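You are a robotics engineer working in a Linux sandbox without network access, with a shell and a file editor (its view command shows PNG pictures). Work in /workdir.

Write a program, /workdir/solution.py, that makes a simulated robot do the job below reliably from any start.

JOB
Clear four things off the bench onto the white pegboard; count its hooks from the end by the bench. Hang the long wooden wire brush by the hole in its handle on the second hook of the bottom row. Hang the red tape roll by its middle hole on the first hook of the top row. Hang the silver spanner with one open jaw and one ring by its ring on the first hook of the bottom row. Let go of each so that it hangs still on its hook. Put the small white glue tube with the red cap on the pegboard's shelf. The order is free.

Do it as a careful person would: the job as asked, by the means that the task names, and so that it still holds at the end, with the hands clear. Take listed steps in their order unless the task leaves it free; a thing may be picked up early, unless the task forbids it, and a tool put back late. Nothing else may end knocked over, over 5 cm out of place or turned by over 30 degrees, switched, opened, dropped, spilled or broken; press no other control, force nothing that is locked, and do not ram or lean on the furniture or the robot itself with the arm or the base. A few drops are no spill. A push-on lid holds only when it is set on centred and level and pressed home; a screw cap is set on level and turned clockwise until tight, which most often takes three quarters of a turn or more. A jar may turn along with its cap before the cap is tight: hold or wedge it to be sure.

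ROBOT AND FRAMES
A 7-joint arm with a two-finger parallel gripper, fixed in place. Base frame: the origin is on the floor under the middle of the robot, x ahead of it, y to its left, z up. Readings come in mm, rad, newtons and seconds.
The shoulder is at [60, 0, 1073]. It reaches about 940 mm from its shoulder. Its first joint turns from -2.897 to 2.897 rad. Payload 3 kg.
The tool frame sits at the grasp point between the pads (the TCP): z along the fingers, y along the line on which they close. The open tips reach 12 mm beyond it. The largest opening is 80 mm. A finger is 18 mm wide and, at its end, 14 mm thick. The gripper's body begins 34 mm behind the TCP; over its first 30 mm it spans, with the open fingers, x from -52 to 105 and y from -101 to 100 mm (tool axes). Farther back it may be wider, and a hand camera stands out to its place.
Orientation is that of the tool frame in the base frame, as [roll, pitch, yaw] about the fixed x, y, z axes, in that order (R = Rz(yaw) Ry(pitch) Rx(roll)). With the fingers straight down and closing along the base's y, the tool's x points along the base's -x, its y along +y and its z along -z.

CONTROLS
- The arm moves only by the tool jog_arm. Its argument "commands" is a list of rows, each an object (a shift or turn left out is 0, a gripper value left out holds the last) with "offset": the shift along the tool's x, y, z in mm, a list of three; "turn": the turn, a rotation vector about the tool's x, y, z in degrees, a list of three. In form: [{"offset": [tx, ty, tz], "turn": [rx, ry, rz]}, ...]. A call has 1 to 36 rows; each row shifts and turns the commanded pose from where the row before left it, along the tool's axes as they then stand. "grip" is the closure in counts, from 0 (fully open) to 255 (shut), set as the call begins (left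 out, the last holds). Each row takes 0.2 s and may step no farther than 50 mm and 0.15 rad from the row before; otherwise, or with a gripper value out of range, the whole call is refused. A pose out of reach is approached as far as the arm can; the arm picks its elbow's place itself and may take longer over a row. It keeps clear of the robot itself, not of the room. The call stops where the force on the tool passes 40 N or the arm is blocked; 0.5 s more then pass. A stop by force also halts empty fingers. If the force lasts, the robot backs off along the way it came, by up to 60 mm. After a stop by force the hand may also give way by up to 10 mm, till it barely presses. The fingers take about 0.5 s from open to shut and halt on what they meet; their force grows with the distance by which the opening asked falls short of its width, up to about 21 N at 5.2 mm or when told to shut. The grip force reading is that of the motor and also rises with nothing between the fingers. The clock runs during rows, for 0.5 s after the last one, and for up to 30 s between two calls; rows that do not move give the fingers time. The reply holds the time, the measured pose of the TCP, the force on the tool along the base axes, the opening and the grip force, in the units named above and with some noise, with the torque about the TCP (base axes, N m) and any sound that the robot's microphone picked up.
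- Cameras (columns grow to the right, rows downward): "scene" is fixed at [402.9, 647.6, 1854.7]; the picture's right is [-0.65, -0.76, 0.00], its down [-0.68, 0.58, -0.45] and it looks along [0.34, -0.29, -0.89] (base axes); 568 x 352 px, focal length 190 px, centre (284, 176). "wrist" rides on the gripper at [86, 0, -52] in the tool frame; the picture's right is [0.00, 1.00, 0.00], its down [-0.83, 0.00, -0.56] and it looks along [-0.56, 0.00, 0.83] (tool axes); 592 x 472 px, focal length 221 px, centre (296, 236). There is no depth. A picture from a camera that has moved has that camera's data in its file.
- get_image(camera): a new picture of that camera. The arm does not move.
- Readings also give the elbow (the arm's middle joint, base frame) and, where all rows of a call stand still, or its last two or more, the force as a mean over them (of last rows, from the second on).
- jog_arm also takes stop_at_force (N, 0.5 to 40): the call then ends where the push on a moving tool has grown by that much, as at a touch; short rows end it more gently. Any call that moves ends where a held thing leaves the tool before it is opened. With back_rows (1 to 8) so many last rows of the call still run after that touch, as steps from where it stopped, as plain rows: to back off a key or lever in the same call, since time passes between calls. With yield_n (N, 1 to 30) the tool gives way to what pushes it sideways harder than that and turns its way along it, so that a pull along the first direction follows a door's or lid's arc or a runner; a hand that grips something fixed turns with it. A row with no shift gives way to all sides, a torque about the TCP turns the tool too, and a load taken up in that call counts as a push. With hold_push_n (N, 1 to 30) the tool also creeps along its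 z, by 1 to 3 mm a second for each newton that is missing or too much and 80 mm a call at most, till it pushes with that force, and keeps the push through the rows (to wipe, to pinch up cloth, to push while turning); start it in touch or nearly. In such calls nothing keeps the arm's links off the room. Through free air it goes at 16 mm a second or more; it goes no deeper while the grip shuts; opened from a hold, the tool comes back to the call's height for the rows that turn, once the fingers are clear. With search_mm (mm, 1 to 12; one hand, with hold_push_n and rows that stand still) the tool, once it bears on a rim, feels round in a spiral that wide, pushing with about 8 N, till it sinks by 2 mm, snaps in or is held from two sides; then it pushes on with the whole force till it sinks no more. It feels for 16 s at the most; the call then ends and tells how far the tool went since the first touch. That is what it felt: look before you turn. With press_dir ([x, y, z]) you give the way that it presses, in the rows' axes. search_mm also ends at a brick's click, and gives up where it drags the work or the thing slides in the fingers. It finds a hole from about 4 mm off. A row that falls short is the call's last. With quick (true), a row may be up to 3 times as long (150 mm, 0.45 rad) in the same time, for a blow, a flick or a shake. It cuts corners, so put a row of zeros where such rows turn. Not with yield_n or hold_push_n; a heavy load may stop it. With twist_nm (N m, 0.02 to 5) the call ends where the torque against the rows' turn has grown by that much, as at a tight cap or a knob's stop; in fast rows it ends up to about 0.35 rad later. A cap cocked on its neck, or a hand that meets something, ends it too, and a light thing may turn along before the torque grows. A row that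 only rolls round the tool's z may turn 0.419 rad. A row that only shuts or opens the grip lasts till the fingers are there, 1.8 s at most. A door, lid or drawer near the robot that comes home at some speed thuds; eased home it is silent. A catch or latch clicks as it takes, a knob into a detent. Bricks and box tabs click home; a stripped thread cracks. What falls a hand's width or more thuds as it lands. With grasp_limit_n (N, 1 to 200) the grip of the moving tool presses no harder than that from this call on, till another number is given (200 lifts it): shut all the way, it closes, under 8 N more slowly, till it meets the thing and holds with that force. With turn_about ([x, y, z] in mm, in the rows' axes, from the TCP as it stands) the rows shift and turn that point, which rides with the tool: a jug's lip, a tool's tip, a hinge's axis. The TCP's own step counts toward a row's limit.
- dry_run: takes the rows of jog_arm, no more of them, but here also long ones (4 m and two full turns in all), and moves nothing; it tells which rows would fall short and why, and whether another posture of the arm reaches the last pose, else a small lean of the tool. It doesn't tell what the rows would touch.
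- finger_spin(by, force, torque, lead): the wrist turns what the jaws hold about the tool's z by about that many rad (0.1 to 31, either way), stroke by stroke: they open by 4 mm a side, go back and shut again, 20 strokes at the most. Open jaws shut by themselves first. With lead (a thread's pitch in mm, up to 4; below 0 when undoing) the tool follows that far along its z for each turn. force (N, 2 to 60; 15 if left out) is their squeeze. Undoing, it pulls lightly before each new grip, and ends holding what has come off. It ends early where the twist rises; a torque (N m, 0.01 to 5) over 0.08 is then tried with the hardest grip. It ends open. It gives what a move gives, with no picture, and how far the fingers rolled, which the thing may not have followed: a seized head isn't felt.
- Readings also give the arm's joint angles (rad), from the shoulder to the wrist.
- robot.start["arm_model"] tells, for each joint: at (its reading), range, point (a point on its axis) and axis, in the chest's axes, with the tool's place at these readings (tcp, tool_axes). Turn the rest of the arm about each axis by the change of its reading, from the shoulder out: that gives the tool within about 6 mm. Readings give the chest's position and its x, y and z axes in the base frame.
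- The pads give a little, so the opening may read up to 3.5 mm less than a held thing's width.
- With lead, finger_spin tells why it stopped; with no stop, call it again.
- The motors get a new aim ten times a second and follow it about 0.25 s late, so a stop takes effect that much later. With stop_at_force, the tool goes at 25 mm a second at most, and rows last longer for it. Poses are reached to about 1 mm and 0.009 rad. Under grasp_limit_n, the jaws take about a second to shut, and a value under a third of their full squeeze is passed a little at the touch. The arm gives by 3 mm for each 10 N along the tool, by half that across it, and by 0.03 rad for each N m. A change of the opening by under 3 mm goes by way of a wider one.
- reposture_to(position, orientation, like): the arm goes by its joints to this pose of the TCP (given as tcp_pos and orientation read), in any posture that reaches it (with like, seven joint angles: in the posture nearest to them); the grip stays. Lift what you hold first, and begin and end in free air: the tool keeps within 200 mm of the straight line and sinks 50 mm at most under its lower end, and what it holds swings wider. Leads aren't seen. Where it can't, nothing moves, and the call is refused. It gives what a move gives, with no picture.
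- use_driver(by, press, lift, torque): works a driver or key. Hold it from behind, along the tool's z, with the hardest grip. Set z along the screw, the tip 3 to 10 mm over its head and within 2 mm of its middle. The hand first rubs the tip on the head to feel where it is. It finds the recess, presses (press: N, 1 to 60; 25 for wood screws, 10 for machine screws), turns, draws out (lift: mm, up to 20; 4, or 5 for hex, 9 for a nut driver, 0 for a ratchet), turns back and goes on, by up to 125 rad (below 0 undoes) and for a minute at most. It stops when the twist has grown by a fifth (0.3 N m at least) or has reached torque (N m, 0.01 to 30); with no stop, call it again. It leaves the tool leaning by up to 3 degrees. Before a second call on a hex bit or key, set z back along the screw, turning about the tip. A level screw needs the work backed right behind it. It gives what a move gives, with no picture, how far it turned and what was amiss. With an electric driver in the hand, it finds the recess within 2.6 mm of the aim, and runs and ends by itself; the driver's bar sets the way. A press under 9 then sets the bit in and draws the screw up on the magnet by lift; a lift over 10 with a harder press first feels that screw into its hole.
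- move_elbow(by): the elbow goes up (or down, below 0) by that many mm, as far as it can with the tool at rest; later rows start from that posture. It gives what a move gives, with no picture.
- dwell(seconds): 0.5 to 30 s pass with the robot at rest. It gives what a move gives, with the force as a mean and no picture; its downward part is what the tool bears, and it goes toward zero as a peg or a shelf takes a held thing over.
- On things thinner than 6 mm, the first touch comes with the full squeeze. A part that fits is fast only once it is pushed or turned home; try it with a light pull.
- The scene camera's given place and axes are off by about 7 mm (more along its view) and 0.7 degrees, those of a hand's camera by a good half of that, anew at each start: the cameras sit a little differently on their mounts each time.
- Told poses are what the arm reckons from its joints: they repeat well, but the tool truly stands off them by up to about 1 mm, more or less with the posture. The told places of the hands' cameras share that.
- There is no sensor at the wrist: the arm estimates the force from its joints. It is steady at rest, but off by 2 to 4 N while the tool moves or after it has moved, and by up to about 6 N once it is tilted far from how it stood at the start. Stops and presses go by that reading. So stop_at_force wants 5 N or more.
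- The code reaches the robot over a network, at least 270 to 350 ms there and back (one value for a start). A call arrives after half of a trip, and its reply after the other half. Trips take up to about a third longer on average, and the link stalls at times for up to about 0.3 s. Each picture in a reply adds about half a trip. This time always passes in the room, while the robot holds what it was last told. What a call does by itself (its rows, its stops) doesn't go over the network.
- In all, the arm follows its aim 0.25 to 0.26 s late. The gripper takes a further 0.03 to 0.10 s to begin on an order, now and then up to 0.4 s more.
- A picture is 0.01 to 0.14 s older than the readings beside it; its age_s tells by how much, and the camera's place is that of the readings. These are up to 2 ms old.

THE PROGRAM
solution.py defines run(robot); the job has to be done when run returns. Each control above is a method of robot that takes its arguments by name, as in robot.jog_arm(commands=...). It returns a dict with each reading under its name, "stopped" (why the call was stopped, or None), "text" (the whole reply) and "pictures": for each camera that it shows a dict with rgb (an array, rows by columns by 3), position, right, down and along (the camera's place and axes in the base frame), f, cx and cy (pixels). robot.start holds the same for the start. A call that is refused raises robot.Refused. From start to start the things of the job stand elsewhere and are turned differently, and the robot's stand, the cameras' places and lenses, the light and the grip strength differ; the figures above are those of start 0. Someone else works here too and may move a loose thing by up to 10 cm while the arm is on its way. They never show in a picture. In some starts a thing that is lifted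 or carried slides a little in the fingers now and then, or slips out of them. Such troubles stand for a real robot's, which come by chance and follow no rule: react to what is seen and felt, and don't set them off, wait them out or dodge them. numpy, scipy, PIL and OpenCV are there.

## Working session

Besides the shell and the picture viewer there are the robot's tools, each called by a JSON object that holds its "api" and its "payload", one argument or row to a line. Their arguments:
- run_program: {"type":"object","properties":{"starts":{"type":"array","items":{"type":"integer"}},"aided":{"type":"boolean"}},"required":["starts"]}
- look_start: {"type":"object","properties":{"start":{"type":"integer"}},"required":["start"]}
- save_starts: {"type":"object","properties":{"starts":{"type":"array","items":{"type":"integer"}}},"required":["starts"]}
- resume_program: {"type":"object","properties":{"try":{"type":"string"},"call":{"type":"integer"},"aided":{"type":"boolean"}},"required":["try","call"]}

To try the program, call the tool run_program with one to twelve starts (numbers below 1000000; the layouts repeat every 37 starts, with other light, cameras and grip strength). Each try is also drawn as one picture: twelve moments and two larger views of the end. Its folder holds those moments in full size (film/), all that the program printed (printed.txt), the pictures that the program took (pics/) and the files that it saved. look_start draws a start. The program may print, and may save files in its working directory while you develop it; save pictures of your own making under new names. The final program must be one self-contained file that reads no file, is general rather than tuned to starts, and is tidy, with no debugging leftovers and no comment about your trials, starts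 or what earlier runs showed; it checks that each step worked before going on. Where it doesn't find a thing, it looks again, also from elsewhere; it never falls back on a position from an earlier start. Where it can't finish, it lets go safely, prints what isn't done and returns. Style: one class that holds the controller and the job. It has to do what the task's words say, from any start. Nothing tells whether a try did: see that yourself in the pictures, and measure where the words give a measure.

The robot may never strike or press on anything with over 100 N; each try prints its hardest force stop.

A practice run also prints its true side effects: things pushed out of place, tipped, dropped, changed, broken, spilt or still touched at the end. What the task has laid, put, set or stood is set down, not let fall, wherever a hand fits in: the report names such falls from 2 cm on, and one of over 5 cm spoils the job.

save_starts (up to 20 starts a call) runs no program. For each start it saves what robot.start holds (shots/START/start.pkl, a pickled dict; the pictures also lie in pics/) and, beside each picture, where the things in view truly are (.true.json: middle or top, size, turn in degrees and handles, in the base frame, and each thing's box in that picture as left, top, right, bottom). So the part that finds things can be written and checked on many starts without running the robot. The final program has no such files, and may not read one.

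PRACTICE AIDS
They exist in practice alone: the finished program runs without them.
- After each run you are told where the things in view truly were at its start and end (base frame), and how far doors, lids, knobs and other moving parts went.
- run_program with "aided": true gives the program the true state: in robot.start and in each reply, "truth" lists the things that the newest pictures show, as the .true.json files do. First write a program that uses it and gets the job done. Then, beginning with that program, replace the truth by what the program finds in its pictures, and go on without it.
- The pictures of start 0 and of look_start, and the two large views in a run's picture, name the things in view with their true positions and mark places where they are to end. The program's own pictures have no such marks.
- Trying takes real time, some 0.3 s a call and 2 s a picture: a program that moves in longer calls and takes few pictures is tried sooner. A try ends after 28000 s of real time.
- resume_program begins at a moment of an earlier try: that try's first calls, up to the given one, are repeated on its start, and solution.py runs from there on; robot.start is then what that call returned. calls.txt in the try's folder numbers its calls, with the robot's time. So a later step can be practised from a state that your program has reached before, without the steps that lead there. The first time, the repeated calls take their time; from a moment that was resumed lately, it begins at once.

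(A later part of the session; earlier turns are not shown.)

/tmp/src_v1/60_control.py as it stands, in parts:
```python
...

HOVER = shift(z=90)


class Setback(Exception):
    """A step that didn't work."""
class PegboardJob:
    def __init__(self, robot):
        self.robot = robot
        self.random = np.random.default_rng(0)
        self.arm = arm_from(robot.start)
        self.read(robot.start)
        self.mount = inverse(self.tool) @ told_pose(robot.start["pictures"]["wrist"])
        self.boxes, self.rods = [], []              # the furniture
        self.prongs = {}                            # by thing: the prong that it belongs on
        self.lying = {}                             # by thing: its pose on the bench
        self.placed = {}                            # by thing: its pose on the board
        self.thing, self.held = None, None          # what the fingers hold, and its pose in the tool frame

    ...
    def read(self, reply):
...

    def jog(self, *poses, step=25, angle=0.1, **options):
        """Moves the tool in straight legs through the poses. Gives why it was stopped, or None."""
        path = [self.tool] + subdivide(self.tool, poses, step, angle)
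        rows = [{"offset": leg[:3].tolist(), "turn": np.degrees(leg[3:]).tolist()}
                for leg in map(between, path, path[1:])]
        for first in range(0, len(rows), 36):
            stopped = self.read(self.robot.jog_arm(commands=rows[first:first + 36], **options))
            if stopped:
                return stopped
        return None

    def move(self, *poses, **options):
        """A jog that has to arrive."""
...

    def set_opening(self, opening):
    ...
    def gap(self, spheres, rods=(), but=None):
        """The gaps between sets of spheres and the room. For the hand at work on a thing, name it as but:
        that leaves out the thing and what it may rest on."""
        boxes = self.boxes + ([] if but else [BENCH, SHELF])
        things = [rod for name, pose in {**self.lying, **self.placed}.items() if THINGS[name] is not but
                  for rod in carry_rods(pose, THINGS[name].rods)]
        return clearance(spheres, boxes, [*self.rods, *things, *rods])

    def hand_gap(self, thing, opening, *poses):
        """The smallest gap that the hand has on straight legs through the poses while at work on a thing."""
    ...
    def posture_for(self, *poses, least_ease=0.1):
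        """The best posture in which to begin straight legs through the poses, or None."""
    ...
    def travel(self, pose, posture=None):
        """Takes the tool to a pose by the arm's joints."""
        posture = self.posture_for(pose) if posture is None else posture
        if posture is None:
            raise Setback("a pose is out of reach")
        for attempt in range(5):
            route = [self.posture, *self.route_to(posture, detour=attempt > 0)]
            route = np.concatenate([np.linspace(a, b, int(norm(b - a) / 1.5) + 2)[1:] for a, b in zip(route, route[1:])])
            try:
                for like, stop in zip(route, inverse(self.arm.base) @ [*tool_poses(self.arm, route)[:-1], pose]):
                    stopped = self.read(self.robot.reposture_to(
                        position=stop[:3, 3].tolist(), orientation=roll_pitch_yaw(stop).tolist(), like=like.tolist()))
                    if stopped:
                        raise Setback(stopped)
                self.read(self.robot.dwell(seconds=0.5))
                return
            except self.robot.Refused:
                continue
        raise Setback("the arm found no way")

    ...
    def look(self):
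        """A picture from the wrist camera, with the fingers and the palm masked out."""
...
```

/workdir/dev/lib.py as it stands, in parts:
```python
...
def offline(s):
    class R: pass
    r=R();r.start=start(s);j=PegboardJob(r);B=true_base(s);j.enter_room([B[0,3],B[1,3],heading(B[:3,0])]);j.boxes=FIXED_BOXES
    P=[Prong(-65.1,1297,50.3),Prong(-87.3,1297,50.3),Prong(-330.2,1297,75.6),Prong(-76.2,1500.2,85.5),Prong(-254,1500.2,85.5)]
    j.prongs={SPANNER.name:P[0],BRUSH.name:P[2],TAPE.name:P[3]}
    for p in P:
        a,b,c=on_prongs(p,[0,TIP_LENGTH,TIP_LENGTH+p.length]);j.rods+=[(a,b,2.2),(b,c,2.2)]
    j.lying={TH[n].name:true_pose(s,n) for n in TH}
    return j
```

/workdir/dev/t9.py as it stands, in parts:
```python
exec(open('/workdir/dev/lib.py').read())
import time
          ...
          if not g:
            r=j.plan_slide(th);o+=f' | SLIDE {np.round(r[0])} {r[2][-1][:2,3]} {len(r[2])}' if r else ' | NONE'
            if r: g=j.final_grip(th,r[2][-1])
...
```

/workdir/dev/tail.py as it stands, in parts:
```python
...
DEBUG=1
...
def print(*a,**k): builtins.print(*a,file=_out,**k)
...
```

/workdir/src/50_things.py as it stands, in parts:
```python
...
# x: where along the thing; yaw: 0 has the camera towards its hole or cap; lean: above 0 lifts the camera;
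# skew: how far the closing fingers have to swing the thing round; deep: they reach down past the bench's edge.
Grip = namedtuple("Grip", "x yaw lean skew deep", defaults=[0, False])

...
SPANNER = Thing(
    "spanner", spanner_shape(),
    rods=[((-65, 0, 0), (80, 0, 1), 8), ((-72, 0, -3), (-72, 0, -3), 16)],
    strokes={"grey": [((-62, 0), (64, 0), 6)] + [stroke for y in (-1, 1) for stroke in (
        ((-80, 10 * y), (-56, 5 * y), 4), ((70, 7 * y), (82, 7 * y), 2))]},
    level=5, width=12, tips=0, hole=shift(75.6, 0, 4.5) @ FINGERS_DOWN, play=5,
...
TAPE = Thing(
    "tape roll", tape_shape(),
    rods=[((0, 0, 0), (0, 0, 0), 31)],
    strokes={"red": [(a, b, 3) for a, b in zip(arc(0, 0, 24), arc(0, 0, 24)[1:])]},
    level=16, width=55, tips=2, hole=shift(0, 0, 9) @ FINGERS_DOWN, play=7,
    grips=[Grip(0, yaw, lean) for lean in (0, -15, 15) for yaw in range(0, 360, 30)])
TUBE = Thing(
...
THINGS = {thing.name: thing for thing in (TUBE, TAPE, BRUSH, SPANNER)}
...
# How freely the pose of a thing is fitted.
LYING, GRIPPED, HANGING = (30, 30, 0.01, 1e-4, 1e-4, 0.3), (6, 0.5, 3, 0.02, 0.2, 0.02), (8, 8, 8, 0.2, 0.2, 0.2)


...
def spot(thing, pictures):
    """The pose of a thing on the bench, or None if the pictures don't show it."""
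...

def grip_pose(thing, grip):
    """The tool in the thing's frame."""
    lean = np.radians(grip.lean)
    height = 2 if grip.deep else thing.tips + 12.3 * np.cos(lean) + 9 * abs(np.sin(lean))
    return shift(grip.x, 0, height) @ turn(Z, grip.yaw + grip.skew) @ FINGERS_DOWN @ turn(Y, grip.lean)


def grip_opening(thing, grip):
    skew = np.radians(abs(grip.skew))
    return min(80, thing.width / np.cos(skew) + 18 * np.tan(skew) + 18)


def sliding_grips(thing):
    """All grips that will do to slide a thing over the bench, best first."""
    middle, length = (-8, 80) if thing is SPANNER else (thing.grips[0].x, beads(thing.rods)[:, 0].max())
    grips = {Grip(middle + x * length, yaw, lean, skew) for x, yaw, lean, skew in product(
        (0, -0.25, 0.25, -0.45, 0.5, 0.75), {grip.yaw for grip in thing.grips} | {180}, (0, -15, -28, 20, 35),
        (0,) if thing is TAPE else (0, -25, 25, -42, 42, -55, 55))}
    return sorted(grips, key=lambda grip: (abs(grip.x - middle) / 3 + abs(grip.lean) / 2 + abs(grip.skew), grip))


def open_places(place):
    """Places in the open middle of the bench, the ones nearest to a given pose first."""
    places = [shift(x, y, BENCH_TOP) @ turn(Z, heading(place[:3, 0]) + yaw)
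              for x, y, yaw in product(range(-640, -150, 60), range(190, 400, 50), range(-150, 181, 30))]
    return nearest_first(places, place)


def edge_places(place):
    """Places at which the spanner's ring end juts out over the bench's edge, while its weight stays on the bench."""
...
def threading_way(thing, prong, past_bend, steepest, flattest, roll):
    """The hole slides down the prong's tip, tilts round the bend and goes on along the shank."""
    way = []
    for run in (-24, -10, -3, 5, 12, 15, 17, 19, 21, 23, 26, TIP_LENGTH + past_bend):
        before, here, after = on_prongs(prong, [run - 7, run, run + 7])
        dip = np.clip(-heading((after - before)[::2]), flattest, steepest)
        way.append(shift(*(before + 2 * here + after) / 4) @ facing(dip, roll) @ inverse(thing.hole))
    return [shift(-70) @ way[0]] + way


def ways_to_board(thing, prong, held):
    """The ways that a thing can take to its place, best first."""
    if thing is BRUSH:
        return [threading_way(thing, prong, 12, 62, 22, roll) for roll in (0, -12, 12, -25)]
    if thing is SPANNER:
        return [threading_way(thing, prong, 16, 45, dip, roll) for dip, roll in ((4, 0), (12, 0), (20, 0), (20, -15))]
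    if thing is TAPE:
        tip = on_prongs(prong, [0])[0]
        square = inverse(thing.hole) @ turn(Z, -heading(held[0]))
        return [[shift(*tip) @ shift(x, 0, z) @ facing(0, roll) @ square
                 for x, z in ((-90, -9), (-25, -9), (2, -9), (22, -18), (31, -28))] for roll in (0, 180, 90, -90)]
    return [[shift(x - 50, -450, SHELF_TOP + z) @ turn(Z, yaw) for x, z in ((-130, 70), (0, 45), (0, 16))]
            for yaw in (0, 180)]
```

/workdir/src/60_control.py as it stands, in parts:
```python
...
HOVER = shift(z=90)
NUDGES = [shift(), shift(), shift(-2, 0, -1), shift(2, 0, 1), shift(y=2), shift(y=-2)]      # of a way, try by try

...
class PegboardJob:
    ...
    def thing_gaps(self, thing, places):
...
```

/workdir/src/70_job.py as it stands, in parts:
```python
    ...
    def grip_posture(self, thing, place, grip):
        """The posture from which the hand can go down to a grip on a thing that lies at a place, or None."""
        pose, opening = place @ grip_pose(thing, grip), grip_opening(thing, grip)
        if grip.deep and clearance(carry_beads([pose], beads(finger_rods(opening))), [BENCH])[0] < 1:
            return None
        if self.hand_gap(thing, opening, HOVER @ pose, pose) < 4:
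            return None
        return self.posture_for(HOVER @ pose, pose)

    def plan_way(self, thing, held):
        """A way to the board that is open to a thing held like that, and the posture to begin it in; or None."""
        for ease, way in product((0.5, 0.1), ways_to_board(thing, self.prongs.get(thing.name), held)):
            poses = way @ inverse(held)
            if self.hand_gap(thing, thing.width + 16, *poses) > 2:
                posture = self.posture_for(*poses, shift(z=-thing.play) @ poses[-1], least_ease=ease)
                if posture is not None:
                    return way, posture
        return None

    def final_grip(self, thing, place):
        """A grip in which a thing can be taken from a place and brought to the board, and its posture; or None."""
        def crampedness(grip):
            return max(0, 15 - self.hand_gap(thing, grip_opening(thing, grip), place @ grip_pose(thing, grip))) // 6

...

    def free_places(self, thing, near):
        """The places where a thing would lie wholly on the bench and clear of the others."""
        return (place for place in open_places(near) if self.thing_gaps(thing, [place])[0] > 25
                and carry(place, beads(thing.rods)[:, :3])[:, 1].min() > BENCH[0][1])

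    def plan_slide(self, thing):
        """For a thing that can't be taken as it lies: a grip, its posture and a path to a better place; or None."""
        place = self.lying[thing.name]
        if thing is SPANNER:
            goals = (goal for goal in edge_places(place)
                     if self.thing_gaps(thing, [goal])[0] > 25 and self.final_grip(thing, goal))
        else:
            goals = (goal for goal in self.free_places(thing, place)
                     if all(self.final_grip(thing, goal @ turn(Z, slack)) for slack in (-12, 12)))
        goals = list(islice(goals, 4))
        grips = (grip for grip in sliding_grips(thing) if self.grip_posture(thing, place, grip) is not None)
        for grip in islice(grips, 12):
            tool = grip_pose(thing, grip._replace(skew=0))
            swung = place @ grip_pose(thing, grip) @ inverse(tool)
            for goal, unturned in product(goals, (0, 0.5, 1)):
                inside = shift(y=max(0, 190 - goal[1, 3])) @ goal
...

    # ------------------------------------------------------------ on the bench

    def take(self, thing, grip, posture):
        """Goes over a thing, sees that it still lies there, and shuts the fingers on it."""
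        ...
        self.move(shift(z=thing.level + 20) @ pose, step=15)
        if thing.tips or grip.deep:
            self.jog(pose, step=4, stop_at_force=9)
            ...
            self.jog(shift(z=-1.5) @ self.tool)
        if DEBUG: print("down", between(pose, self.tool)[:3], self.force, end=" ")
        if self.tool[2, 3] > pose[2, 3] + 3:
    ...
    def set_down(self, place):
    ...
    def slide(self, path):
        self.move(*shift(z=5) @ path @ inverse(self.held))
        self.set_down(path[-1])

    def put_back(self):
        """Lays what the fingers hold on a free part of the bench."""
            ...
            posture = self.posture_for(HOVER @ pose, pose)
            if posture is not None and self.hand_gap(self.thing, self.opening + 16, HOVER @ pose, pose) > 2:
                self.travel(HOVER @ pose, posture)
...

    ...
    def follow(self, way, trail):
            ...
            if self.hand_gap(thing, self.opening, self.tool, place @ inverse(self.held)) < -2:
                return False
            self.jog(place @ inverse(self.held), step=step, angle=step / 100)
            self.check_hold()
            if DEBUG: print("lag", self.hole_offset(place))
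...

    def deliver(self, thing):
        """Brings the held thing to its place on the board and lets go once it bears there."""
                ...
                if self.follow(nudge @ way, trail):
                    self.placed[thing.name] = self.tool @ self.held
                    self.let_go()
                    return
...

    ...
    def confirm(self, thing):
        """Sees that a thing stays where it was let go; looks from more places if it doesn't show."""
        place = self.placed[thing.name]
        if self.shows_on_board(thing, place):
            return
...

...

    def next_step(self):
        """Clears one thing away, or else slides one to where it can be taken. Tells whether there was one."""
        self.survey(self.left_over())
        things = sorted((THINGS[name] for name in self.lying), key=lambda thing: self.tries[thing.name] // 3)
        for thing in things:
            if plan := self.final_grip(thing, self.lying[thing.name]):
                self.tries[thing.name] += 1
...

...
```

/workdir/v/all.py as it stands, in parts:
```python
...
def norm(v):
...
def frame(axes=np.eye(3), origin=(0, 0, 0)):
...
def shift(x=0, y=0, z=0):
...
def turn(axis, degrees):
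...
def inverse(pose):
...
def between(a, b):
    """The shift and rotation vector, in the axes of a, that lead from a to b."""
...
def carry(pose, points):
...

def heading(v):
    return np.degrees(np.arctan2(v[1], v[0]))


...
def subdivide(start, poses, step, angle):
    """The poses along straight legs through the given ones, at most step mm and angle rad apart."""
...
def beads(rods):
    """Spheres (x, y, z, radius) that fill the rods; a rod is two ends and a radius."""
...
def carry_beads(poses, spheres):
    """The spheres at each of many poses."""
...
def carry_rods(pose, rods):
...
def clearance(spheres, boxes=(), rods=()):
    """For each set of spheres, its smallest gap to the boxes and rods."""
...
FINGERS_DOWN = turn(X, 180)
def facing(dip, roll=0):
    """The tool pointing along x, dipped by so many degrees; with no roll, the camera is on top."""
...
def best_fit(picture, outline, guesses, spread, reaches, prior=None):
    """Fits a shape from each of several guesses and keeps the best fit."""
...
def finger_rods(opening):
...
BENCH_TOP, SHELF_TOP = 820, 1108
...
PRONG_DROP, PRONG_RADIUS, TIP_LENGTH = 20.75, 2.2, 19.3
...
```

```bash
cd /workdir && python - <<'E'
def sub(f,*pairs):
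    s=open(f).read()
    for a,b in zip(pairs[::2],pairs[1::2]):
        assert s.count(a)==1,(f,a,s.count(a));s=s.replace(a,b)
    open(f,'w').write(s)
open('dev/sub.py','w').write('''def sub(f,*pairs):
    f='/workdir/'+f;s=open(f).read()
    for a,b in zip(pairs[::2],pairs[1::2]):
        if isinstance(a,tuple):
            assert s.count(a[0])==1,(f,a[0]);i=s.index(a[0]);k=s.index(a[1],i) if a[1] else len(s);s=s[:i]+b+s[k:]
        else:
            assert s.count(a)==1,(f,a,s.count(a));s=s.replace(a,b)
    open(f,'w').write(s)
''')
exec(open('dev/sub.py').read())
sub('src/60_control.py',
'''        path = [self.tool] + subdivide(self.tool, poses, step, angle)
''','''        start = self.aim if norm(between(self.aim, self.tool) * (1, 1, 1, 100, 100, 100)) < 4 else self.tool
        path, self.aim = [start, *subdivide(start, poses, step, angle)], poses[-1]
''',
'''            if stopped:
                return stopped
''','''            if stopped:
                self.aim = self.tool
                return stopped
''',
'''                self.read(self.robot.dwell(seconds=0.5))
''','''                self.read(self.robot.dwell(seconds=0.5))
                self.aim = pose
''',
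'''        self.boxes, self.rods = [], []  ''','''        self.aim = self.tool                        # the commanded pose, from which the next rows count
        self.boxes, self.rods = [], []  ''',
'''        self.thing, self.held = None, None ''','''        self.leeway = 0                             # how far plans may cut into the room of other lying things
        self.thing, self.held = None, None ''',
('''        things = [rod for name''','''        return clearance(spheres, boxes'''),
'''        things = [(a, b, radius - self.leeway * (name in self.lying))
                  for name, pose in {**self.lying, **self.placed}.items() if THINGS[name] is not but
                  for a, b, radius in carry_rods(pose, THINGS[name].rods)]
''')
sub('src/50_things.py',
'for yaw in range(0, 360, 30)])','for yaw in range(0, 360, 15)])',
'(-24, -10, -3, 5, 12, 15, 17, 19, 21, 23, 26, TIP_LENGTH + past_bend)','(-24, -10, -3, 5, 12, 15, 17, 19, 21, 23, TIP_LENGTH + past_bend)',
'''        way.append(shift(*(before + 2 * here + after) / 4) @ facing(dip, roll) @ inverse(thing.hole))
''','''        rise = shift(np.interp(run, (15, 19), (0, 0.8)))
        way.append(shift(*(before + 2 * here + after) / 4) @ facing(dip, roll) @ rise @ inverse(thing.hole))
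''',
'threading_way(thing, prong, 12, 62, 22, roll)','threading_way(thing, prong, 6, 62, 21.5, roll)',
'((4, 0), (12, 0), (20, 0), (20, -15))','((0, 0), (10, 0), (20, 0), (20, -15))',
'''def heading(v)''' if 0 else '''def grip_pose(thing, grip):''','''def laid_flat(pose, yaw=None):
    return shift(*pose[:2, 3], BENCH_TOP) @ turn(Z, heading(pose[:3, 0]) if yaw is None else yaw)


def grip_pose(thing, grip):''',
'''LYING, GRIPPED, HANGING = (30, 30, 0.01, 1e-4, 1e-4, 0.3), (6, 0.5, 3, 0.02, 0.2, 0.02), (8, 8, 8, 0.2, 0.2, 0.2)
''','''LYING, ABOUT_FLAT = (30, 30, 0.01, 1e-4, 1e-4, 0.3), (30, 30, 0.3, 0.005, 0.005, 0.3)
GRIPPED, HANGING = (6, 0.5, 3, 0.02, 0.2, 0.02), (8, 8, 8, 0.2, 0.2, 0.2)
''')
sub('src/70_job.py',
('    def plan_slide(','    # ------------------------------------------------------------ on the bench'),
'''    def better_places(self, thing, near, to_edge):
        if to_edge:
            return (place for place in edge_places(near)
                    if self.thing_gaps(thing, [place])[0] > 25 and self.final_grip(thing, place))
        if thing is SPANNER:
            return (place for place in self.free_places(thing, near) if place[1, 3] < 300)
        return (place for place in self.free_places(thing, near)
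                if all(self.final_grip(thing, place @ turn(Z, slack)) for slack in (-12, 12)))

    def plan_slide(self, thing):
        """For a thing that can't be taken as it lies: a grip, its posture and a path to a better place; or None."""
        place = self.lying[thing.name]
        grips = (grip for grip in sliding_grips(thing) if self.grip_posture(thing, place, grip) is not None)
        for grip in islice(grips, 12):
            tool = grip_pose(thing, grip._replace(skew=0))
            swung = place @ grip_pose(thing, grip) @ inverse(tool)
            gap_before, gap_swung = self.thing_gaps(thing, [place, swung])
            if gap_swung < min(0, gap_before) - 8:
                continue
            goals = islice(self.better_places(thing, swung, to_edge=thing is SPANNER and not grip.skew), 4)
            for goal, unturned in product(goals, (0, 0.5, 1)):
                inside = shift(y=max(0, 190 - goal[1, 3])) @ goal
                legs = [shift(*unturned * (inside - swung)[:3, 3]) @ swung, inside, goal]
                path = [swung, *subdivide(swung, legs, 10, 0.08)]
                if (self.thing_gaps(thing, path).min() > min(4, gap_swung - 1)
                        and self.hand_gap(thing, thing.width, *path @ tool) > 3):
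                    posture = self.posture_for(HOVER @ swung @ tool, *path[::2] @ tool, HOVER @ goal @ tool)
                    if posture is not None:
                        return grip, posture, path
        return None

''',
('    def take(','        if thing.tips or grip.deep:'),
'''    def check_place(self, thing):
        """Sees that a thing still lies about where it did, and gives its pose."""
        place, picture = self.lying[thing.name], self.look()
        guesses = [place @ shift(x) for x in (0, -5, 5)]
        seen, share = best_fit(picture, thing.outline, guesses, ABOUT_FLAT, (8, 5, 3, 2, 1.5))
        if DEBUG: print("still", thing.name[:4], round(share, 2), between(place, seen)[:3], end=" ")
        if share < 0.5:
            seen = spot(thing, [picture])
        if seen is None or norm((seen - place)[:3, 3]) > 15:
            raise Setback(f"the {thing.name} is not where it was")
        seen = shift(*seen[:2, 3], BENCH_TOP) @ turn(Z, heading((place if thing is TAPE else seen)[:3, 0]))
        if norm(between(place, seen)[3:]) > 0.2:
            raise Setback(f"the {thing.name} lies otherwise than it did")
        self.lying[thing.name] = seen
        return seen

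    def take(self, thing, grip, posture):
        """Goes down to a thing, with a look before each leg, and shuts the fingers on it."""
        self.tries[thing.name] += 1
        self.set_opening(grip_opening(thing, grip))
        if DEBUG: print("\\ntake", thing.name, self.lying[thing.name][:2, 3], np.array(grip), end=" ")
        self.travel(HOVER @ self.lying[thing.name] @ grip_pose(thing, grip), posture)
        self.move(shift(z=thing.level + 20) @ self.check_place(thing) @ grip_pose(thing, grip), step=15)
        pose = self.check_place(thing) @ grip_pose(thing, grip)
        if self.hand_gap(thing, self.opening, self.tool, pose) < 0:
            raise Setback(f"there is no room to take the {thing.name}")
''',
'''        if DEBUG: print("down",''','''        if DEBUG: print("\\ndown",''',
'''        self.set_down(path[-1])
''','''        if DEBUG: print("slid", self.opening)
        self.set_down(path[-1])
''',
'''                    self.placed[thing.name] = self.tool @ self.held
''','',
'''        place = self.placed[thing.name]
        if self.shows''','''        best_way = ways_to_board(thing, self.prongs.get(thing.name), frame())[0]
        place = self.placed[thing.name] = shift(z=-thing.play) @ best_way[-1]
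        if self.shows''',
('        for thing in things:\n            if plan := self.final_grip','        return False\n\n    def recover'),
'''        for self.leeway in (0, 8, 16):
            for thing in things:
                if plan := self.final_grip(thing, self.lying[thing.name]):
                    self.take(thing, *plan)
                    self.move(HOVER @ self.tool, step=12)
                    self.deliver(thing)
                    self.confirm(thing)
                    return True
            for thing in things:
                if plan := self.plan_slide(thing):
                    grip, posture, path = plan
                    self.take(thing, grip, posture)
                    self.slide(path)
                    return True
''')
sub('src/50_things.py',('def laid_flat','def grip_pose'),'')
sub('dev/tail.py','''            s.n+=1
''','''            s.n+=1
            if s.n>520: raise RuntimeError('too many calls')
''')
sub('dev/lib.py','j=PegboardJob(r);','j=PegboardJob(r);')
E
sed -i 's/; s\/\\(take \[^\]\]\*\] \[^\]\]\*\]\\).\*\/\\1\///' dev/o.sh; cat dev/o.sh; python dev/t9.py '(5,24,26)' && dev/mk.sh dev/tail.py
```

```text
#!/bin/bash
# o.sh RUN START [from-line] : log without routine lines
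grep -v "^<[0-9@]*> hold.* lag\|refused rep" /workdir/runs/$(printf %03d $1)_start$2/out.txt | sed 's/; the commanded pose is now the measured one//; s/  */ /g; s/<[0-9@]*> \(<[0-9@]*> \)*\(<[0-9@]*>\)/\2/; s/hold .* sunk/sunk/' | cut -c1-${W:-170} | sed -n "${3:-1,\$}p"
 5 |   9   0 -15 w1 |   0   0   0 w0 | -33   0   0 w0 | NONE 2
24 |   9   0 -15 w1 |   0   0   0 w0 | -33   0   0 w0 | NONE 2
26 |   9   0 -15 w1 | SLIDE [  0.  75. -28.   0.   0.] [-220.  390.] 8 |   0  75 -15 w0 | -33   0   0 w0 | SLIDE [-8  0  0  0  0] [-200.  137.] 46 |  27   0 -12 w0 6
```

```bash
cd /workdir && python - <<'E'
exec(open('/workdir/dev/lib.py').read())
for s in (5,24):
    j=offline(s);th=SPANNER;place=j.lying[th.name];j.lying={th.name:place}
    for grip in islice((g for g in sliding_grips(th) if j.grip_posture(th,place,g) is not None),14):
        tool=grip_pose(th,grip._replace(skew=0));sw=place@grip_pose(th,grip)@inverse(tool)
        print(s,np.array(grip),j.thing_gaps(th,[place,sw]),round(j.hand_gap(th,grip_opening(th,grip),place@grip_pose(th,grip))),carry(sw,[(-86,0,0),(86,0,0)])[:,:2].ravel())
E
```

```text
5 [ 12.   0. -28. -25.   0.] [ 14.17 -14.68] 8 [  29.4   421.92 -102.36  311.36]
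5 [ 32.   0. -15. -25.   0.] [ 14.17 -21.54] 8 [ 36.27 416.65 -95.49 306.09]
5 [ 12. 180.  35. -25.   0.] [ 14.17 -14.68] 12 [  29.4   421.92 -102.36  311.36]
5 [ 32.   0. -28. -25.   0.] [ 14.17 -21.54] 15 [ 36.27 416.65 -95.49 306.09]
5 [ 52.   0. -15. -25.   0.] [ 14.17 -28.41] 17 [ 43.14 411.38 -88.62 300.82]
5 [ 52. 180.  20. -25.   0.] [ 14.17 -28.41] 9 [ 43.14 411.38 -88.62 300.82]
5 [ 32.   0.   0. -42.   0.] [ 14.17 -37.61] 15 [  54.5   386.9  -103.83  319.7 ]
5 [ 32. 180.  35. -25.   0.] [ 14.17 -21.54] 20 [ 36.27 416.65 -95.49 306.09]
5 [ 52.   0. -28. -25.   0.] [ 14.17 -28.41] 15 [ 43.14 411.38 -88.62 300.82]
5 [ 52.   0.   0. -42.   0.] [ 14.17 -47.57] 23 [ 64.45 376.59 -93.87 309.39]
5 [ 52. 180.  35. -25.   0.] [ 14.17 -28.41] 23 [ 43.14 411.38 -88.62 300.82]
5 [ 32.   0. -15. -42.   0.] [ 14.17 -37.61] 32 [  54.5   386.9  -103.83  319.7 ]
5 [ 32.   0. -28. -42.   0.] [ 14.17 -37.61] 15 [  54.5   386.9  -103.83  319.7 ]
5 [ 52.   0. -15. -42.   0.] [ 14.17 -47.57] 40 [ 64.45 376.59 -93.87 309.39]
24 [ 12.   0. -28.  55.   0.] [ 30.74 -36.1 ] 5 [ 51.97 147.3  -93.89 238.44]
24 [ 32.   0. -28.  55.   0.] [ 30.74 -52.01] 6 [ 67.89 156.67 -77.98 247.82]
24 [ 52.   0. -28.  55.   0.] [ 30.74 -67.93] 7 [ 83.8  166.05 -62.06 257.19]
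```

```bash
cd /workdir && python - <<'E'
exec(open('dev/sub.py').read())
sub('src/50_things.py',
'''# skew: how far the closing fingers have to swing the thing round; deep: they reach down past the bench's edge.
Grip = namedtuple("Grip", "x yaw lean skew deep", defaults=[0, False])''','''# deep: the fingers reach down past the bench's edge.
Grip = namedtuple("Grip", "x yaw lean deep", defaults=[False])''',
'turn(Z, grip.yaw + grip.skew)','turn(Z, grip.yaw)',
('def grip_opening','def open_places'),'''def sliding_grips(thing):
    """All grips that will do to slide a thing over the bench, best first."""
    middle, length = -8 if thing is SPANNER else thing.grips[0].x, beads(thing.rods)[:, 0].max()
    grips = {Grip(middle + x * length, yaw, lean) for x, yaw, lean in product(
        (0, -0.25, 0.25, -0.45, 0.5, 0.75), {grip.yaw for grip in thing.grips} | {180}, (0, -15, -28, 20, 35))}
    return sorted(grips, key=lambda grip: (abs(grip.x - middle) / 3 + abs(grip.lean) / 2, grip))


''')
sub('src/60_control.py','''HOVER = shift(z=90)
''','''HOVER = shift(z=90)
SPARE = 18                                          # how much wider than a thing the fingers open
''')
sub('src/70_job.py',
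'place @ grip_pose(thing, grip), grip_opening(thing, grip)','place @ grip_pose(thing, grip), thing.width + SPARE',
'self.hand_gap(thing, thing.width + 16, *poses)','self.hand_gap(thing, thing.width + SPARE, *poses)',
'self.hand_gap(thing, grip_opening(thing, grip), place','self.hand_gap(thing, thing.width + SPARE, place',
('    def better_places(','    # ------------------------------------------------------------ on the bench'),
'''    def better_places(self, thing, near):
        """The places from which a thing could be brought to the board."""
        if thing is SPANNER:
            return (place for place in edge_places(near)
                    if self.thing_gaps(thing, [place])[0] > 25 and self.final_grip(thing, place))
        return (place for place in self.free_places(thing, near)
                if all(self.final_grip(thing, place @ turn(Z, slack)) for slack in (-12, 12)))

    def plan_slide(self, thing):
        """For a thing that can't be taken as it lies: a grip, its posture and a path to a better place; or None."""
        place = self.lying[thing.name]
        goals = list(islice(self.better_places(thing, place), 4))
        grips = (grip for grip in sliding_grips(thing) if self.grip_posture(thing, place, grip) is not None)
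        for grip in islice(grips, 12):
            for goal, unturned in product(goals, (0, 0.5, 1)):
                inside = shift(y=max(0, 190 - goal[1, 3])) @ goal
                legs = [shift(*unturned * (inside - place)[:3, 3]) @ place, inside, goal]
                path = [place, *subdivide(place, legs, 10, 0.08)]
                gaps, poses = self.thing_gaps(thing, path), path @ grip_pose(thing, grip)
                if gaps.min() > min(4, gaps[0] - 1) and self.hand_gap(thing, thing.width, *poses) > 3:
                    posture = self.posture_for(HOVER @ poses[0], *poses[::2], HOVER @ poses[-1])
                    if posture is not None:
                        return grip, posture, path
        return None

    def plan_rake(self, thing):
        """For a thing that no grip suits: the tool behind it, its posture and the pull that rakes it out; or None."""
        place, fingers = self.lying[thing.name], beads(finger_rods(RAKE_OPENING))
        for yaw, x, lean in product((180, 270, 225, 315, 0), (0, 25, -25, 50, -50), (-15, -28)):
            pull = carry(turn(Z, yaw), X)
            over = place @ grip_pose(thing, Grip(x, yaw - heading(place[:3, 0]), lean))
            starts = [shift(*-behind * pull) @ over for behind in range(130, -30, -2)]
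            gaps = clearance(carry_beads(starts, fingers), rods=carry_rods(place, thing.rods))
            if gaps.min() > -6 or gaps[0] < 2 or (place[:3, 3] + 90 * pull)[1] < min(place[1, 3] - 1, 200):
                continue
            start, stroke = starts[np.argmax(gaps < 2) - 1], shift(*90 * pull)
            poses = HOVER @ start, start, stroke @ start, HOVER @ stroke @ start
            gap_before, *gaps = self.thing_gaps(thing, [place, *subdivide(place, [stroke @ place], 15, 1)])
            if self.hand_gap(thing, RAKE_OPENING, *poses) > 3 and min(gaps) > min(4, gap_before - 1):
                posture = self.posture_for(*poses)
                if posture is not None:
                    return inverse(place) @ start, posture, stroke
        return None

''',
('    def take(','    def put_back('),
'''    def reach_down(self, thing, tool, opening, posture):
        """Lowers the tool to a pose in a thing's frame, with a look before each leg."""
        self.tries[thing.name] += 1
        self.set_opening(opening)
        if DEBUG: print("\\ntake", thing.name, self.lying[thing.name][:2, 3], between(FINGERS_DOWN, tool), end=" ")
        self.travel(HOVER @ self.lying[thing.name] @ tool, posture)
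        self.move(shift(z=thing.level + 20) @ self.check_place(thing) @ tool, step=15)
        pose = self.check_place(thing) @ tool
        if self.hand_gap(thing, opening, self.tool, pose) < 0:
            raise Setback(f"there is no room to reach the {thing.name}")
        self.jog(pose, step=4, stop_at_force=9)
        if DEBUG: print("\\ndown", between(pose, self.tool)[:3], self.force, end=" ")
        if self.tool[2, 3] > pose[2, 3] + 3:
            raise Setback(f"the fingers met something on their way down to the {thing.name}")

    def take(self, thing, grip, posture):
        """Shuts the fingers on a thing."""
        self.reach_down(thing, grip_pose(thing, grip), thing.width + SPARE, posture)
        if thing.tips == 0 and not grip.deep:
            self.jog(shift(z=-5) @ self.tool, step=1.5, stop_at_force=7)
            self.jog(shift(z=-1.5) @ self.tool)
        self.set_opening(0)
        if DEBUG: print("shut", self.opening, self.force)
        if abs(self.opening - thing.width) > 6:
            self.set_opening(thing.width + SPARE)
            raise Setback(f"the fingers missed the {thing.name}")
        pose = self.lying.pop(thing.name) @ grip_pose(thing, grip)
        self.thing, self.held = thing, inverse(shift(z=self.tool[2, 3] - pose[2, 3]) @ grip_pose(thing, grip))

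    def let_go(self):
        self.set_opening(self.opening + SPARE)
        self.thing = None

    def set_down(self, place):
        self.jog(shift(z=-3) @ place @ inverse(self.held), step=2, stop_at_force=7)
        self.let_go()
        self.move(HOVER @ self.tool, step=15)

    def slide(self, thing, grip, posture, path):
        self.take(thing, grip, posture)
        self.move(*shift(z=4) @ path @ inverse(self.held))
        if DEBUG: print("slid", self.opening)
        self.set_down(path[-1])

    def rake(self, thing, tool, posture, stroke):
        self.reach_down(thing, tool, RAKE_OPENING, posture)
        start = shift(z=1) @ self.tool
        self.jog(start, stroke @ start, step=5, stop_at_force=15)
        self.move(HOVER @ shift(*-0.2 * stroke[:3, 3]) @ self.tool, step=15)

''',
'self.opening + 16, HOVER','self.opening + SPARE, HOVER',
('        for self.leeway in','        return False\n\n    def recover'),
'''        moves = [(self.plan_fetch, self.fetch), (self.plan_slide, self.slide), (self.plan_rake, self.rake)]
        for self.leeway, (plan_move, move), thing in product((0, 8, 16), moves, things):
            if plan := plan_move(thing):
                move(thing, *plan)
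                return True
''',
'''    def next_step(self):
        """Clears one thing away, or else slides one to where it can be taken. Tells whether there was one."""
''','''    def fetch(self, thing, grip, posture):
        self.take(thing, grip, posture)
        self.move(HOVER @ self.tool, step=12)
        self.deliver(thing)
        self.confirm(thing)

    def next_step(self):
        """Clears one thing away, or else moves one to where it can be taken. Tells whether there was one."""
''',
'''    def free_places(''','''    def plan_fetch(self, thing):
        return self.final_grip(thing, self.lying[thing.name])

    def free_places(''')
sub('src/60_control.py','''NUDGES =''','''RAKE_OPENING = 30
NUDGES =''')
sub('dev/t9.py',"if r else ' | NONE'","if r else ' | RAKE '+str([between(FINGERS_DOWN,k[0]),k[2][:2,3]] if (k:=j.plan_rake(th)) else None)")
E
python dev/t9.py '(5,24,26)' && dev/mk.sh dev/tail.py
```

```text
 5 |   9   0 -15 w1 |   0   0   0 w0 | -33   0   0 w0 | RAKE [array([ 37.32, -27.19, -14.21,   0.15,  -0.23,   1.13]), array([-90.,   0.])] 1
24 |   9   0 -15 w1 |   0   0   0 w0 | -33   0   0 w0 | RAKE [array([ -0.94,  17.98, -15.09,  -0.37,  -0.39,  -1.49]), array([-90.,   0.])] 1
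26 |   9   0 -15 w1 | SLIDE [  0.  75. -28.   0.] [-220.  390.] 8 |   0  75 -15 w0 | -33   0   0 w0 | SLIDE [-8.  0.  0.  0.] [-200.  137.] 46 |  27   0 -12 w0 3
```

{"api": "run_program", "payload": {
  "starts": [0,5,24,26],
  "aided": true
}}

```text
start 0: the program ran to its end; ended at 859 s after 521 calls; force stops 2, the hardest at 40 N; side effects: spanner is still touched; picture: runs/019_start0/film.png
truly, at the start (base frame, mm): wire brush middle [77.0, 452.0, 840.0], turned 63.0 degrees; bottom second pegboard hook top [709.0, -136.0, 1303.0], turned -90.0 degrees; insulating tape roll middle [438.0, 548.0, 829.0], turned -101.0 degrees; top left pegboard hook top [703.0, 118.0, 1507.0], turned -90.0 degrees; spanner middle [662.0, 496.0, 824.0], turned -72.0 degrees; bottom left pegboard hook top [726.0, 118.0, 1302.0], turned -90.0 degrees; glue tube middle [220.0, 580.0, 826.0], turned -80.0 degrees; pegboard shelf top [710.0, -250.0, 1108.0], turned -90.0 degrees
truly, at the end (base frame, mm): wire brush middle [661.0, -136.0, 1181.0], turned -179.0 degrees; bottom second pegboard hook top [709.0, -136.0, 1303.0], turned -90.0 degrees; insulating tape roll middle [695.0, 118.0, 1489.0], turned -90.0 degrees; top left pegboard hook top [703.0, 118.0, 1507.0], turned -90.0 degrees; spanner middle [474.0, 399.0, 1108.0], turned 148.0 degrees; bottom left pegboard hook top [726.0, 118.0, 1302.0], turned -90.0 degrees; pegboard shelf top [710.0, -250.0, 1108.0], turned -90.0 degrees; magnifier lens middle [700.0, 699.0, 1149.0], turned to 0.0 degrees (shut 0.0, open 55.0); socket adapter middle [519.0, 702.0, 825.0], turned -124.0 degrees
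truly, parts that move: magnifier lens turns from 0 (shut) to 55 (open) degrees: 0 at the start, 0 to 0 on the way, 0 at the end

start 5: the program ran to its end; ended at 660 s after 379 calls; force stops 3, the hardest at 40 N; side effects: none; picture: runs/019_start5/film.png
truly, at the start (base frame, mm): wire brush middle [50.0, 500.0, 840.0], turned 122.0 degrees; bottom second pegboard hook top [659.0, -136.0, 1303.0], turned -90.0 degrees; insulating tape roll middle [262.0, 560.0, 829.0], turned 176.0 degrees; top left pegboard hook top [653.0, 118.0, 1507.0], turned -90.0 degrees; spanner middle [669.0, 564.0, 824.0], turned 65.0 degrees; bottom left pegboard hook top [676.0, 118.0, 1302.0], turned -90.0 degrees; glue tube middle [175.0, 489.0, 826.0], turned 62.0 degrees; pegboard shelf top [660.0, -250.0, 1108.0], turned -90.0 degrees
truly, at the end (base frame, mm): wire brush middle [611.0, -135.0, 1181.0], turned 180.0 degrees; bottom second pegboard hook top [659.0, -136.0, 1303.0], turned -90.0 degrees; insulating tape roll middle [645.0, 118.0, 1489.0], turned 98.0 degrees; top left pegboard hook top [653.0, 118.0, 1507.0], turned -90.0 degrees; spanner middle [672.0, 128.0, 1220.0], turned -160.0 degrees; bottom left pegboard hook top [676.0, 118.0, 1302.0], turned -90.0 degrees; glue tube middle [659.0, -256.0, 1114.0], turned 180.0 degrees; pegboard shelf top [660.0, -250.0, 1108.0], turned -90.0 degrees
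truly, parts that move: magnifier lens turns from 0 (shut) to 55 (open) degrees: 0 at the start, 0 to 0 on the way, 0 at the end; stripper handle turns from 0 (shut) to 22 (open) degrees: -0 at the start, -0 to -0 on the way, -0 at the end

start 24: the program ran to its end; ended at 910 s after 521 calls; force stops 2, the hardest at 40 N; side effects: spanner is still touched; picture: runs/019_start24/film.png
truly, at the start (base frame, mm): wire brush middle [445.0, 209.0, 840.0], turned 99.0 degrees; bottom second pegboard hook top [441.0, -633.0, 1303.0], turned -135.0 degrees; insulating tape roll middle [706.0, 0.0, 829.0], turned 97.0 degrees; top left pegboard hook top [616.0, -448.0, 1507.0], turned -135.0 degrees; spanner middle [821.0, -282.0, 824.0], turned -132.0 degrees; bottom left pegboard hook top [632.0, -465.0, 1302.0], turned -135.0 degrees; glue tube middle [722.0, 109.0, 826.0], turned 154.0 degrees; pegboard shelf top [361.0, -715.0, 1108.0], turned -135.0 degrees
truly, at the end (base frame, mm): wire brush middle [406.0, -600.0, 1181.0], turned 136.0 degrees; bottom second pegboard hook top [441.0, -633.0, 1303.0], turned -135.0 degrees; insulating tape roll middle [611.0, -444.0, 1488.0], turned -134.0 degrees; top left pegboard hook top [616.0, -448.0, 1507.0], turned -135.0 degrees; spanner middle [598.0, -414.0, 1240.0], turned 135.0 degrees; bottom left pegboard hook top [632.0, -465.0, 1302.0], turned -135.0 degrees; glue tube middle [356.0, -717.0, 1114.0], turned 135.0 degrees; pegboard shelf top [361.0, -715.0, 1108.0], turned -135.0 degrees
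truly, parts that move: magnifier lens turns from 0 (shut) to 55 (open) degrees: 0 at the start, 0 to 0 on the way, 0 at the end; stripper handle turns from 0 (shut) to 22 (open) degrees: -0 at the start, -0 to -0 on the way, -0 at the end

start 26: the program ran to its end; ended at 939 s after 521 calls; force stops 2, the hardest at 40 N; side effects: none; picture: runs/019_start26/film.png
truly, at the start (base frame, mm): wire brush middle [33.0, 428.0, 840.0], turned 28.0 degrees; bottom second pegboard hook top [509.0, -86.0, 1303.0], turned -90.0 degrees; insulating tape roll middle [388.0, 644.0, 829.0], turned -3.0 degrees; top left pegboard hook top [503.0, 168.0, 1507.0], turned -90.0 degrees; spanner middle [460.0, 528.0, 824.0], turned -80.0 degrees; bottom left pegboard hook top [526.0, 168.0, 1302.0], turned -90.0 degrees; glue tube middle [239.0, 388.0, 826.0], turned 160.0 degrees; pegboard shelf top [510.0, -200.0, 1108.0], turned -90.0 degrees
truly, at the end (base frame, mm): wire brush middle [461.0, -83.0, 1181.0], turned 178.0 degrees; bottom second pegboard hook top [509.0, -86.0, 1303.0], turned -90.0 degrees; insulating tape roll middle [496.0, 168.0, 1489.0], turned 72.0 degrees; top left pegboard hook top [503.0, 168.0, 1507.0], turned -90.0 degrees; spanner middle [157.0, 484.0, 824.0], turned -179.0 degrees; bottom left pegboard hook top [526.0, 168.0, 1302.0], turned -90.0 degrees; glue tube middle [520.0, -206.0, 1114.0], turned -180.0 degrees; throttle connector middle [-15.0, 756.0, 825.0], turned 22.0 degrees; socket adapter middle [319.0, 752.0, 825.0], turned -124.0 degrees; charge connector middle [13.0, 788.0, 826.0], turned 45.0 degrees; double-sided tape roll middle [294.0, 803.0, 828.0], turned 0.0 degrees; key switch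 connector middle [23.0, 810.0, 824.0], turned 79.0 degrees; wire name flag middle [-29.0, 793.0, 827.0], turned 23.0 degrees
truly, parts that move: magnifier lens turns from 0 (shut) to 55 (open) degrees: 0 at the start, 0 to 0 on the way, 0 at the end
```

```bash
cd /workdir; for s in 0 5 24 26; do echo == $s; grep -o "Setback.*\|Not done.*\|!! heard.*\|sunk.*\|shows.*\|slid.*\|^take [a-z]* [a-z]*\|shut [0-9.]*\|!! Trace.*\|.*Error.*" runs/019_start$s/out.txt | sed 's/  */ /g; s/\(\.[0-9][0-9]\)[0-9]*/\1/; s/; the comm.*//' | tr '\n' '|'; echo; done
```

```text
== 0
take glue tube|shut 18.1|sunk glue tube -3.20|take tape roll|shut 54.7|sunk tape roll 0.97|shows tape roll 0.76 [-1.6 -0.32 -0.51 0.03 0.04 -0.03]|take wire brush|shut 29.7|sunk wire brush 0.31|shows wire brush 0.96 [ 1.25 -0.93 -3.32 -0.01 -0.04 0. ]|take spanner |Setback: the spanner is not where it was|take spanner |shut 13.3|slid 13.3|take spanner |shut 12.5|!! heard: thud|Setback: the held thing left the tool|take spanner |take spanner |shut 13.3|slid 13.2|take spanner |shut 12.5|Setback: the spanner would not go onto its place|take spanner |shut 26.0|Setback: the fingers missed the spanner|take spanner |shut 13.3|slid 13.3|take spanner |shut 12.5|Setback: the spanner would not go onto its place| if s.n>520: raise RuntimeError('too many calls')|RuntimeError: too many calls|
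== 5
take glue tube|shut 17.6|sunk glue tube -0.30|take tape roll|shut 53.8|sunk tape roll 0.01|shows tape roll 0.8 [-0.34 0.36 0.75 0.03 0.04 -0.02]|take wire brush|shut 29.5|sunk wire brush -0.27|shows wire brush 0.95 [ 1.53 0.44 -3.17 -0.01 -0.04 -0. ]|take spanner |take spanner |Setback: the force on the tool passed its limit at 40 N (the readings are from after the stop)|take spanner |Setback: stopped in row 3: the force on the tool passed its limit at 40 N (the readings are from after the stop)|take spanner |Setback: stopped in row 3: the force on the tool passed its limit at 40 N (the readings are from after the stop)|take spanner |shut 11.8|slid 11.8|take spanner |shut 12.4|Setback: the spanner would not go onto its place|take spanner |shut 13.0|slid 13.0|take spanner |shut 12.2|sunk spanner 1.29|shows spanner 0.78 [ 0.86 -0.88 1.72 0.01 0. 0. ]|
== 24
take glue tube|shut 18.0|sunk glue tube 0.39|take tape roll|shut 54.8|sunk tape roll 0.27|shows tape roll 0.76 [-3.51 -0.09 -4.02 -0.01 0.13 -0. ]|take wire brush|shut 29.5|sunk wire brush -0.46|shows wire brush 0.97 [ 1.17 -1.38 -4.37 -0.01 -0.03 0. ]|take spanner |take spanner |shut 13.2|slid 13.2|take spanner |shut 12.5|Setback: the spanner sits badly in the fingers|take spanner |shut 26.2|Setback: the fingers missed the spanner|take spanner |shut 13.2|slid 13.2|take spanner |shut 12.5|Setback: the spanner would not go onto its place|take spanner |shut 26.0|Setback: the fingers missed the spanner|take spanner |shut 13.2|slid 13.2|take spanner |shut 12.5| if s.n>520: raise RuntimeError('too many calls')|RuntimeError: too many calls|
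== 26
take glue tube|shut 17.9|Setback: stopped in row 8: the held thing left the tool|take glue tube|shut 17.9|sunk glue tube -3.32|take wire brush|shut 29.6|sunk wire brush -0.76|shows wire brush 0.95 [ 1.26 1.91 -3.05 -0.02 -0.04 -0.01]|take tape roll|shut 53.6|slid 53.6|take tape roll|shut 53.4|Setback: the arm found no way|take tape roll|shut 55.1|Setback: stopped in row 8: the held thing left the tool|take tape roll|shut 55.0|sunk tape roll 0.51|shows tape roll 0.75 [-0.66 -0.35 -0.12 0.01 0.05 0.02]|take spanner |shut 13.3|slid 13.3|take spanner |shut 12.3|Setback: the held thing left the tool|take spanner |shut 13.3|slid 13.1|take spanner |shut 13.3|slid 13.3|take spanner |shut 12.5|Setback: the spanner would not go onto its place|take spanner |shut 13.3|slid 24.2|take spanner |shut 13.3|slid 13.3|take spanner |shut 12.3|Setback: stopped in row 1: the arm was blocked (forearm on something outside)| if s.n>520: raise RuntimeError('too many calls')|RuntimeError: too many calls|
```

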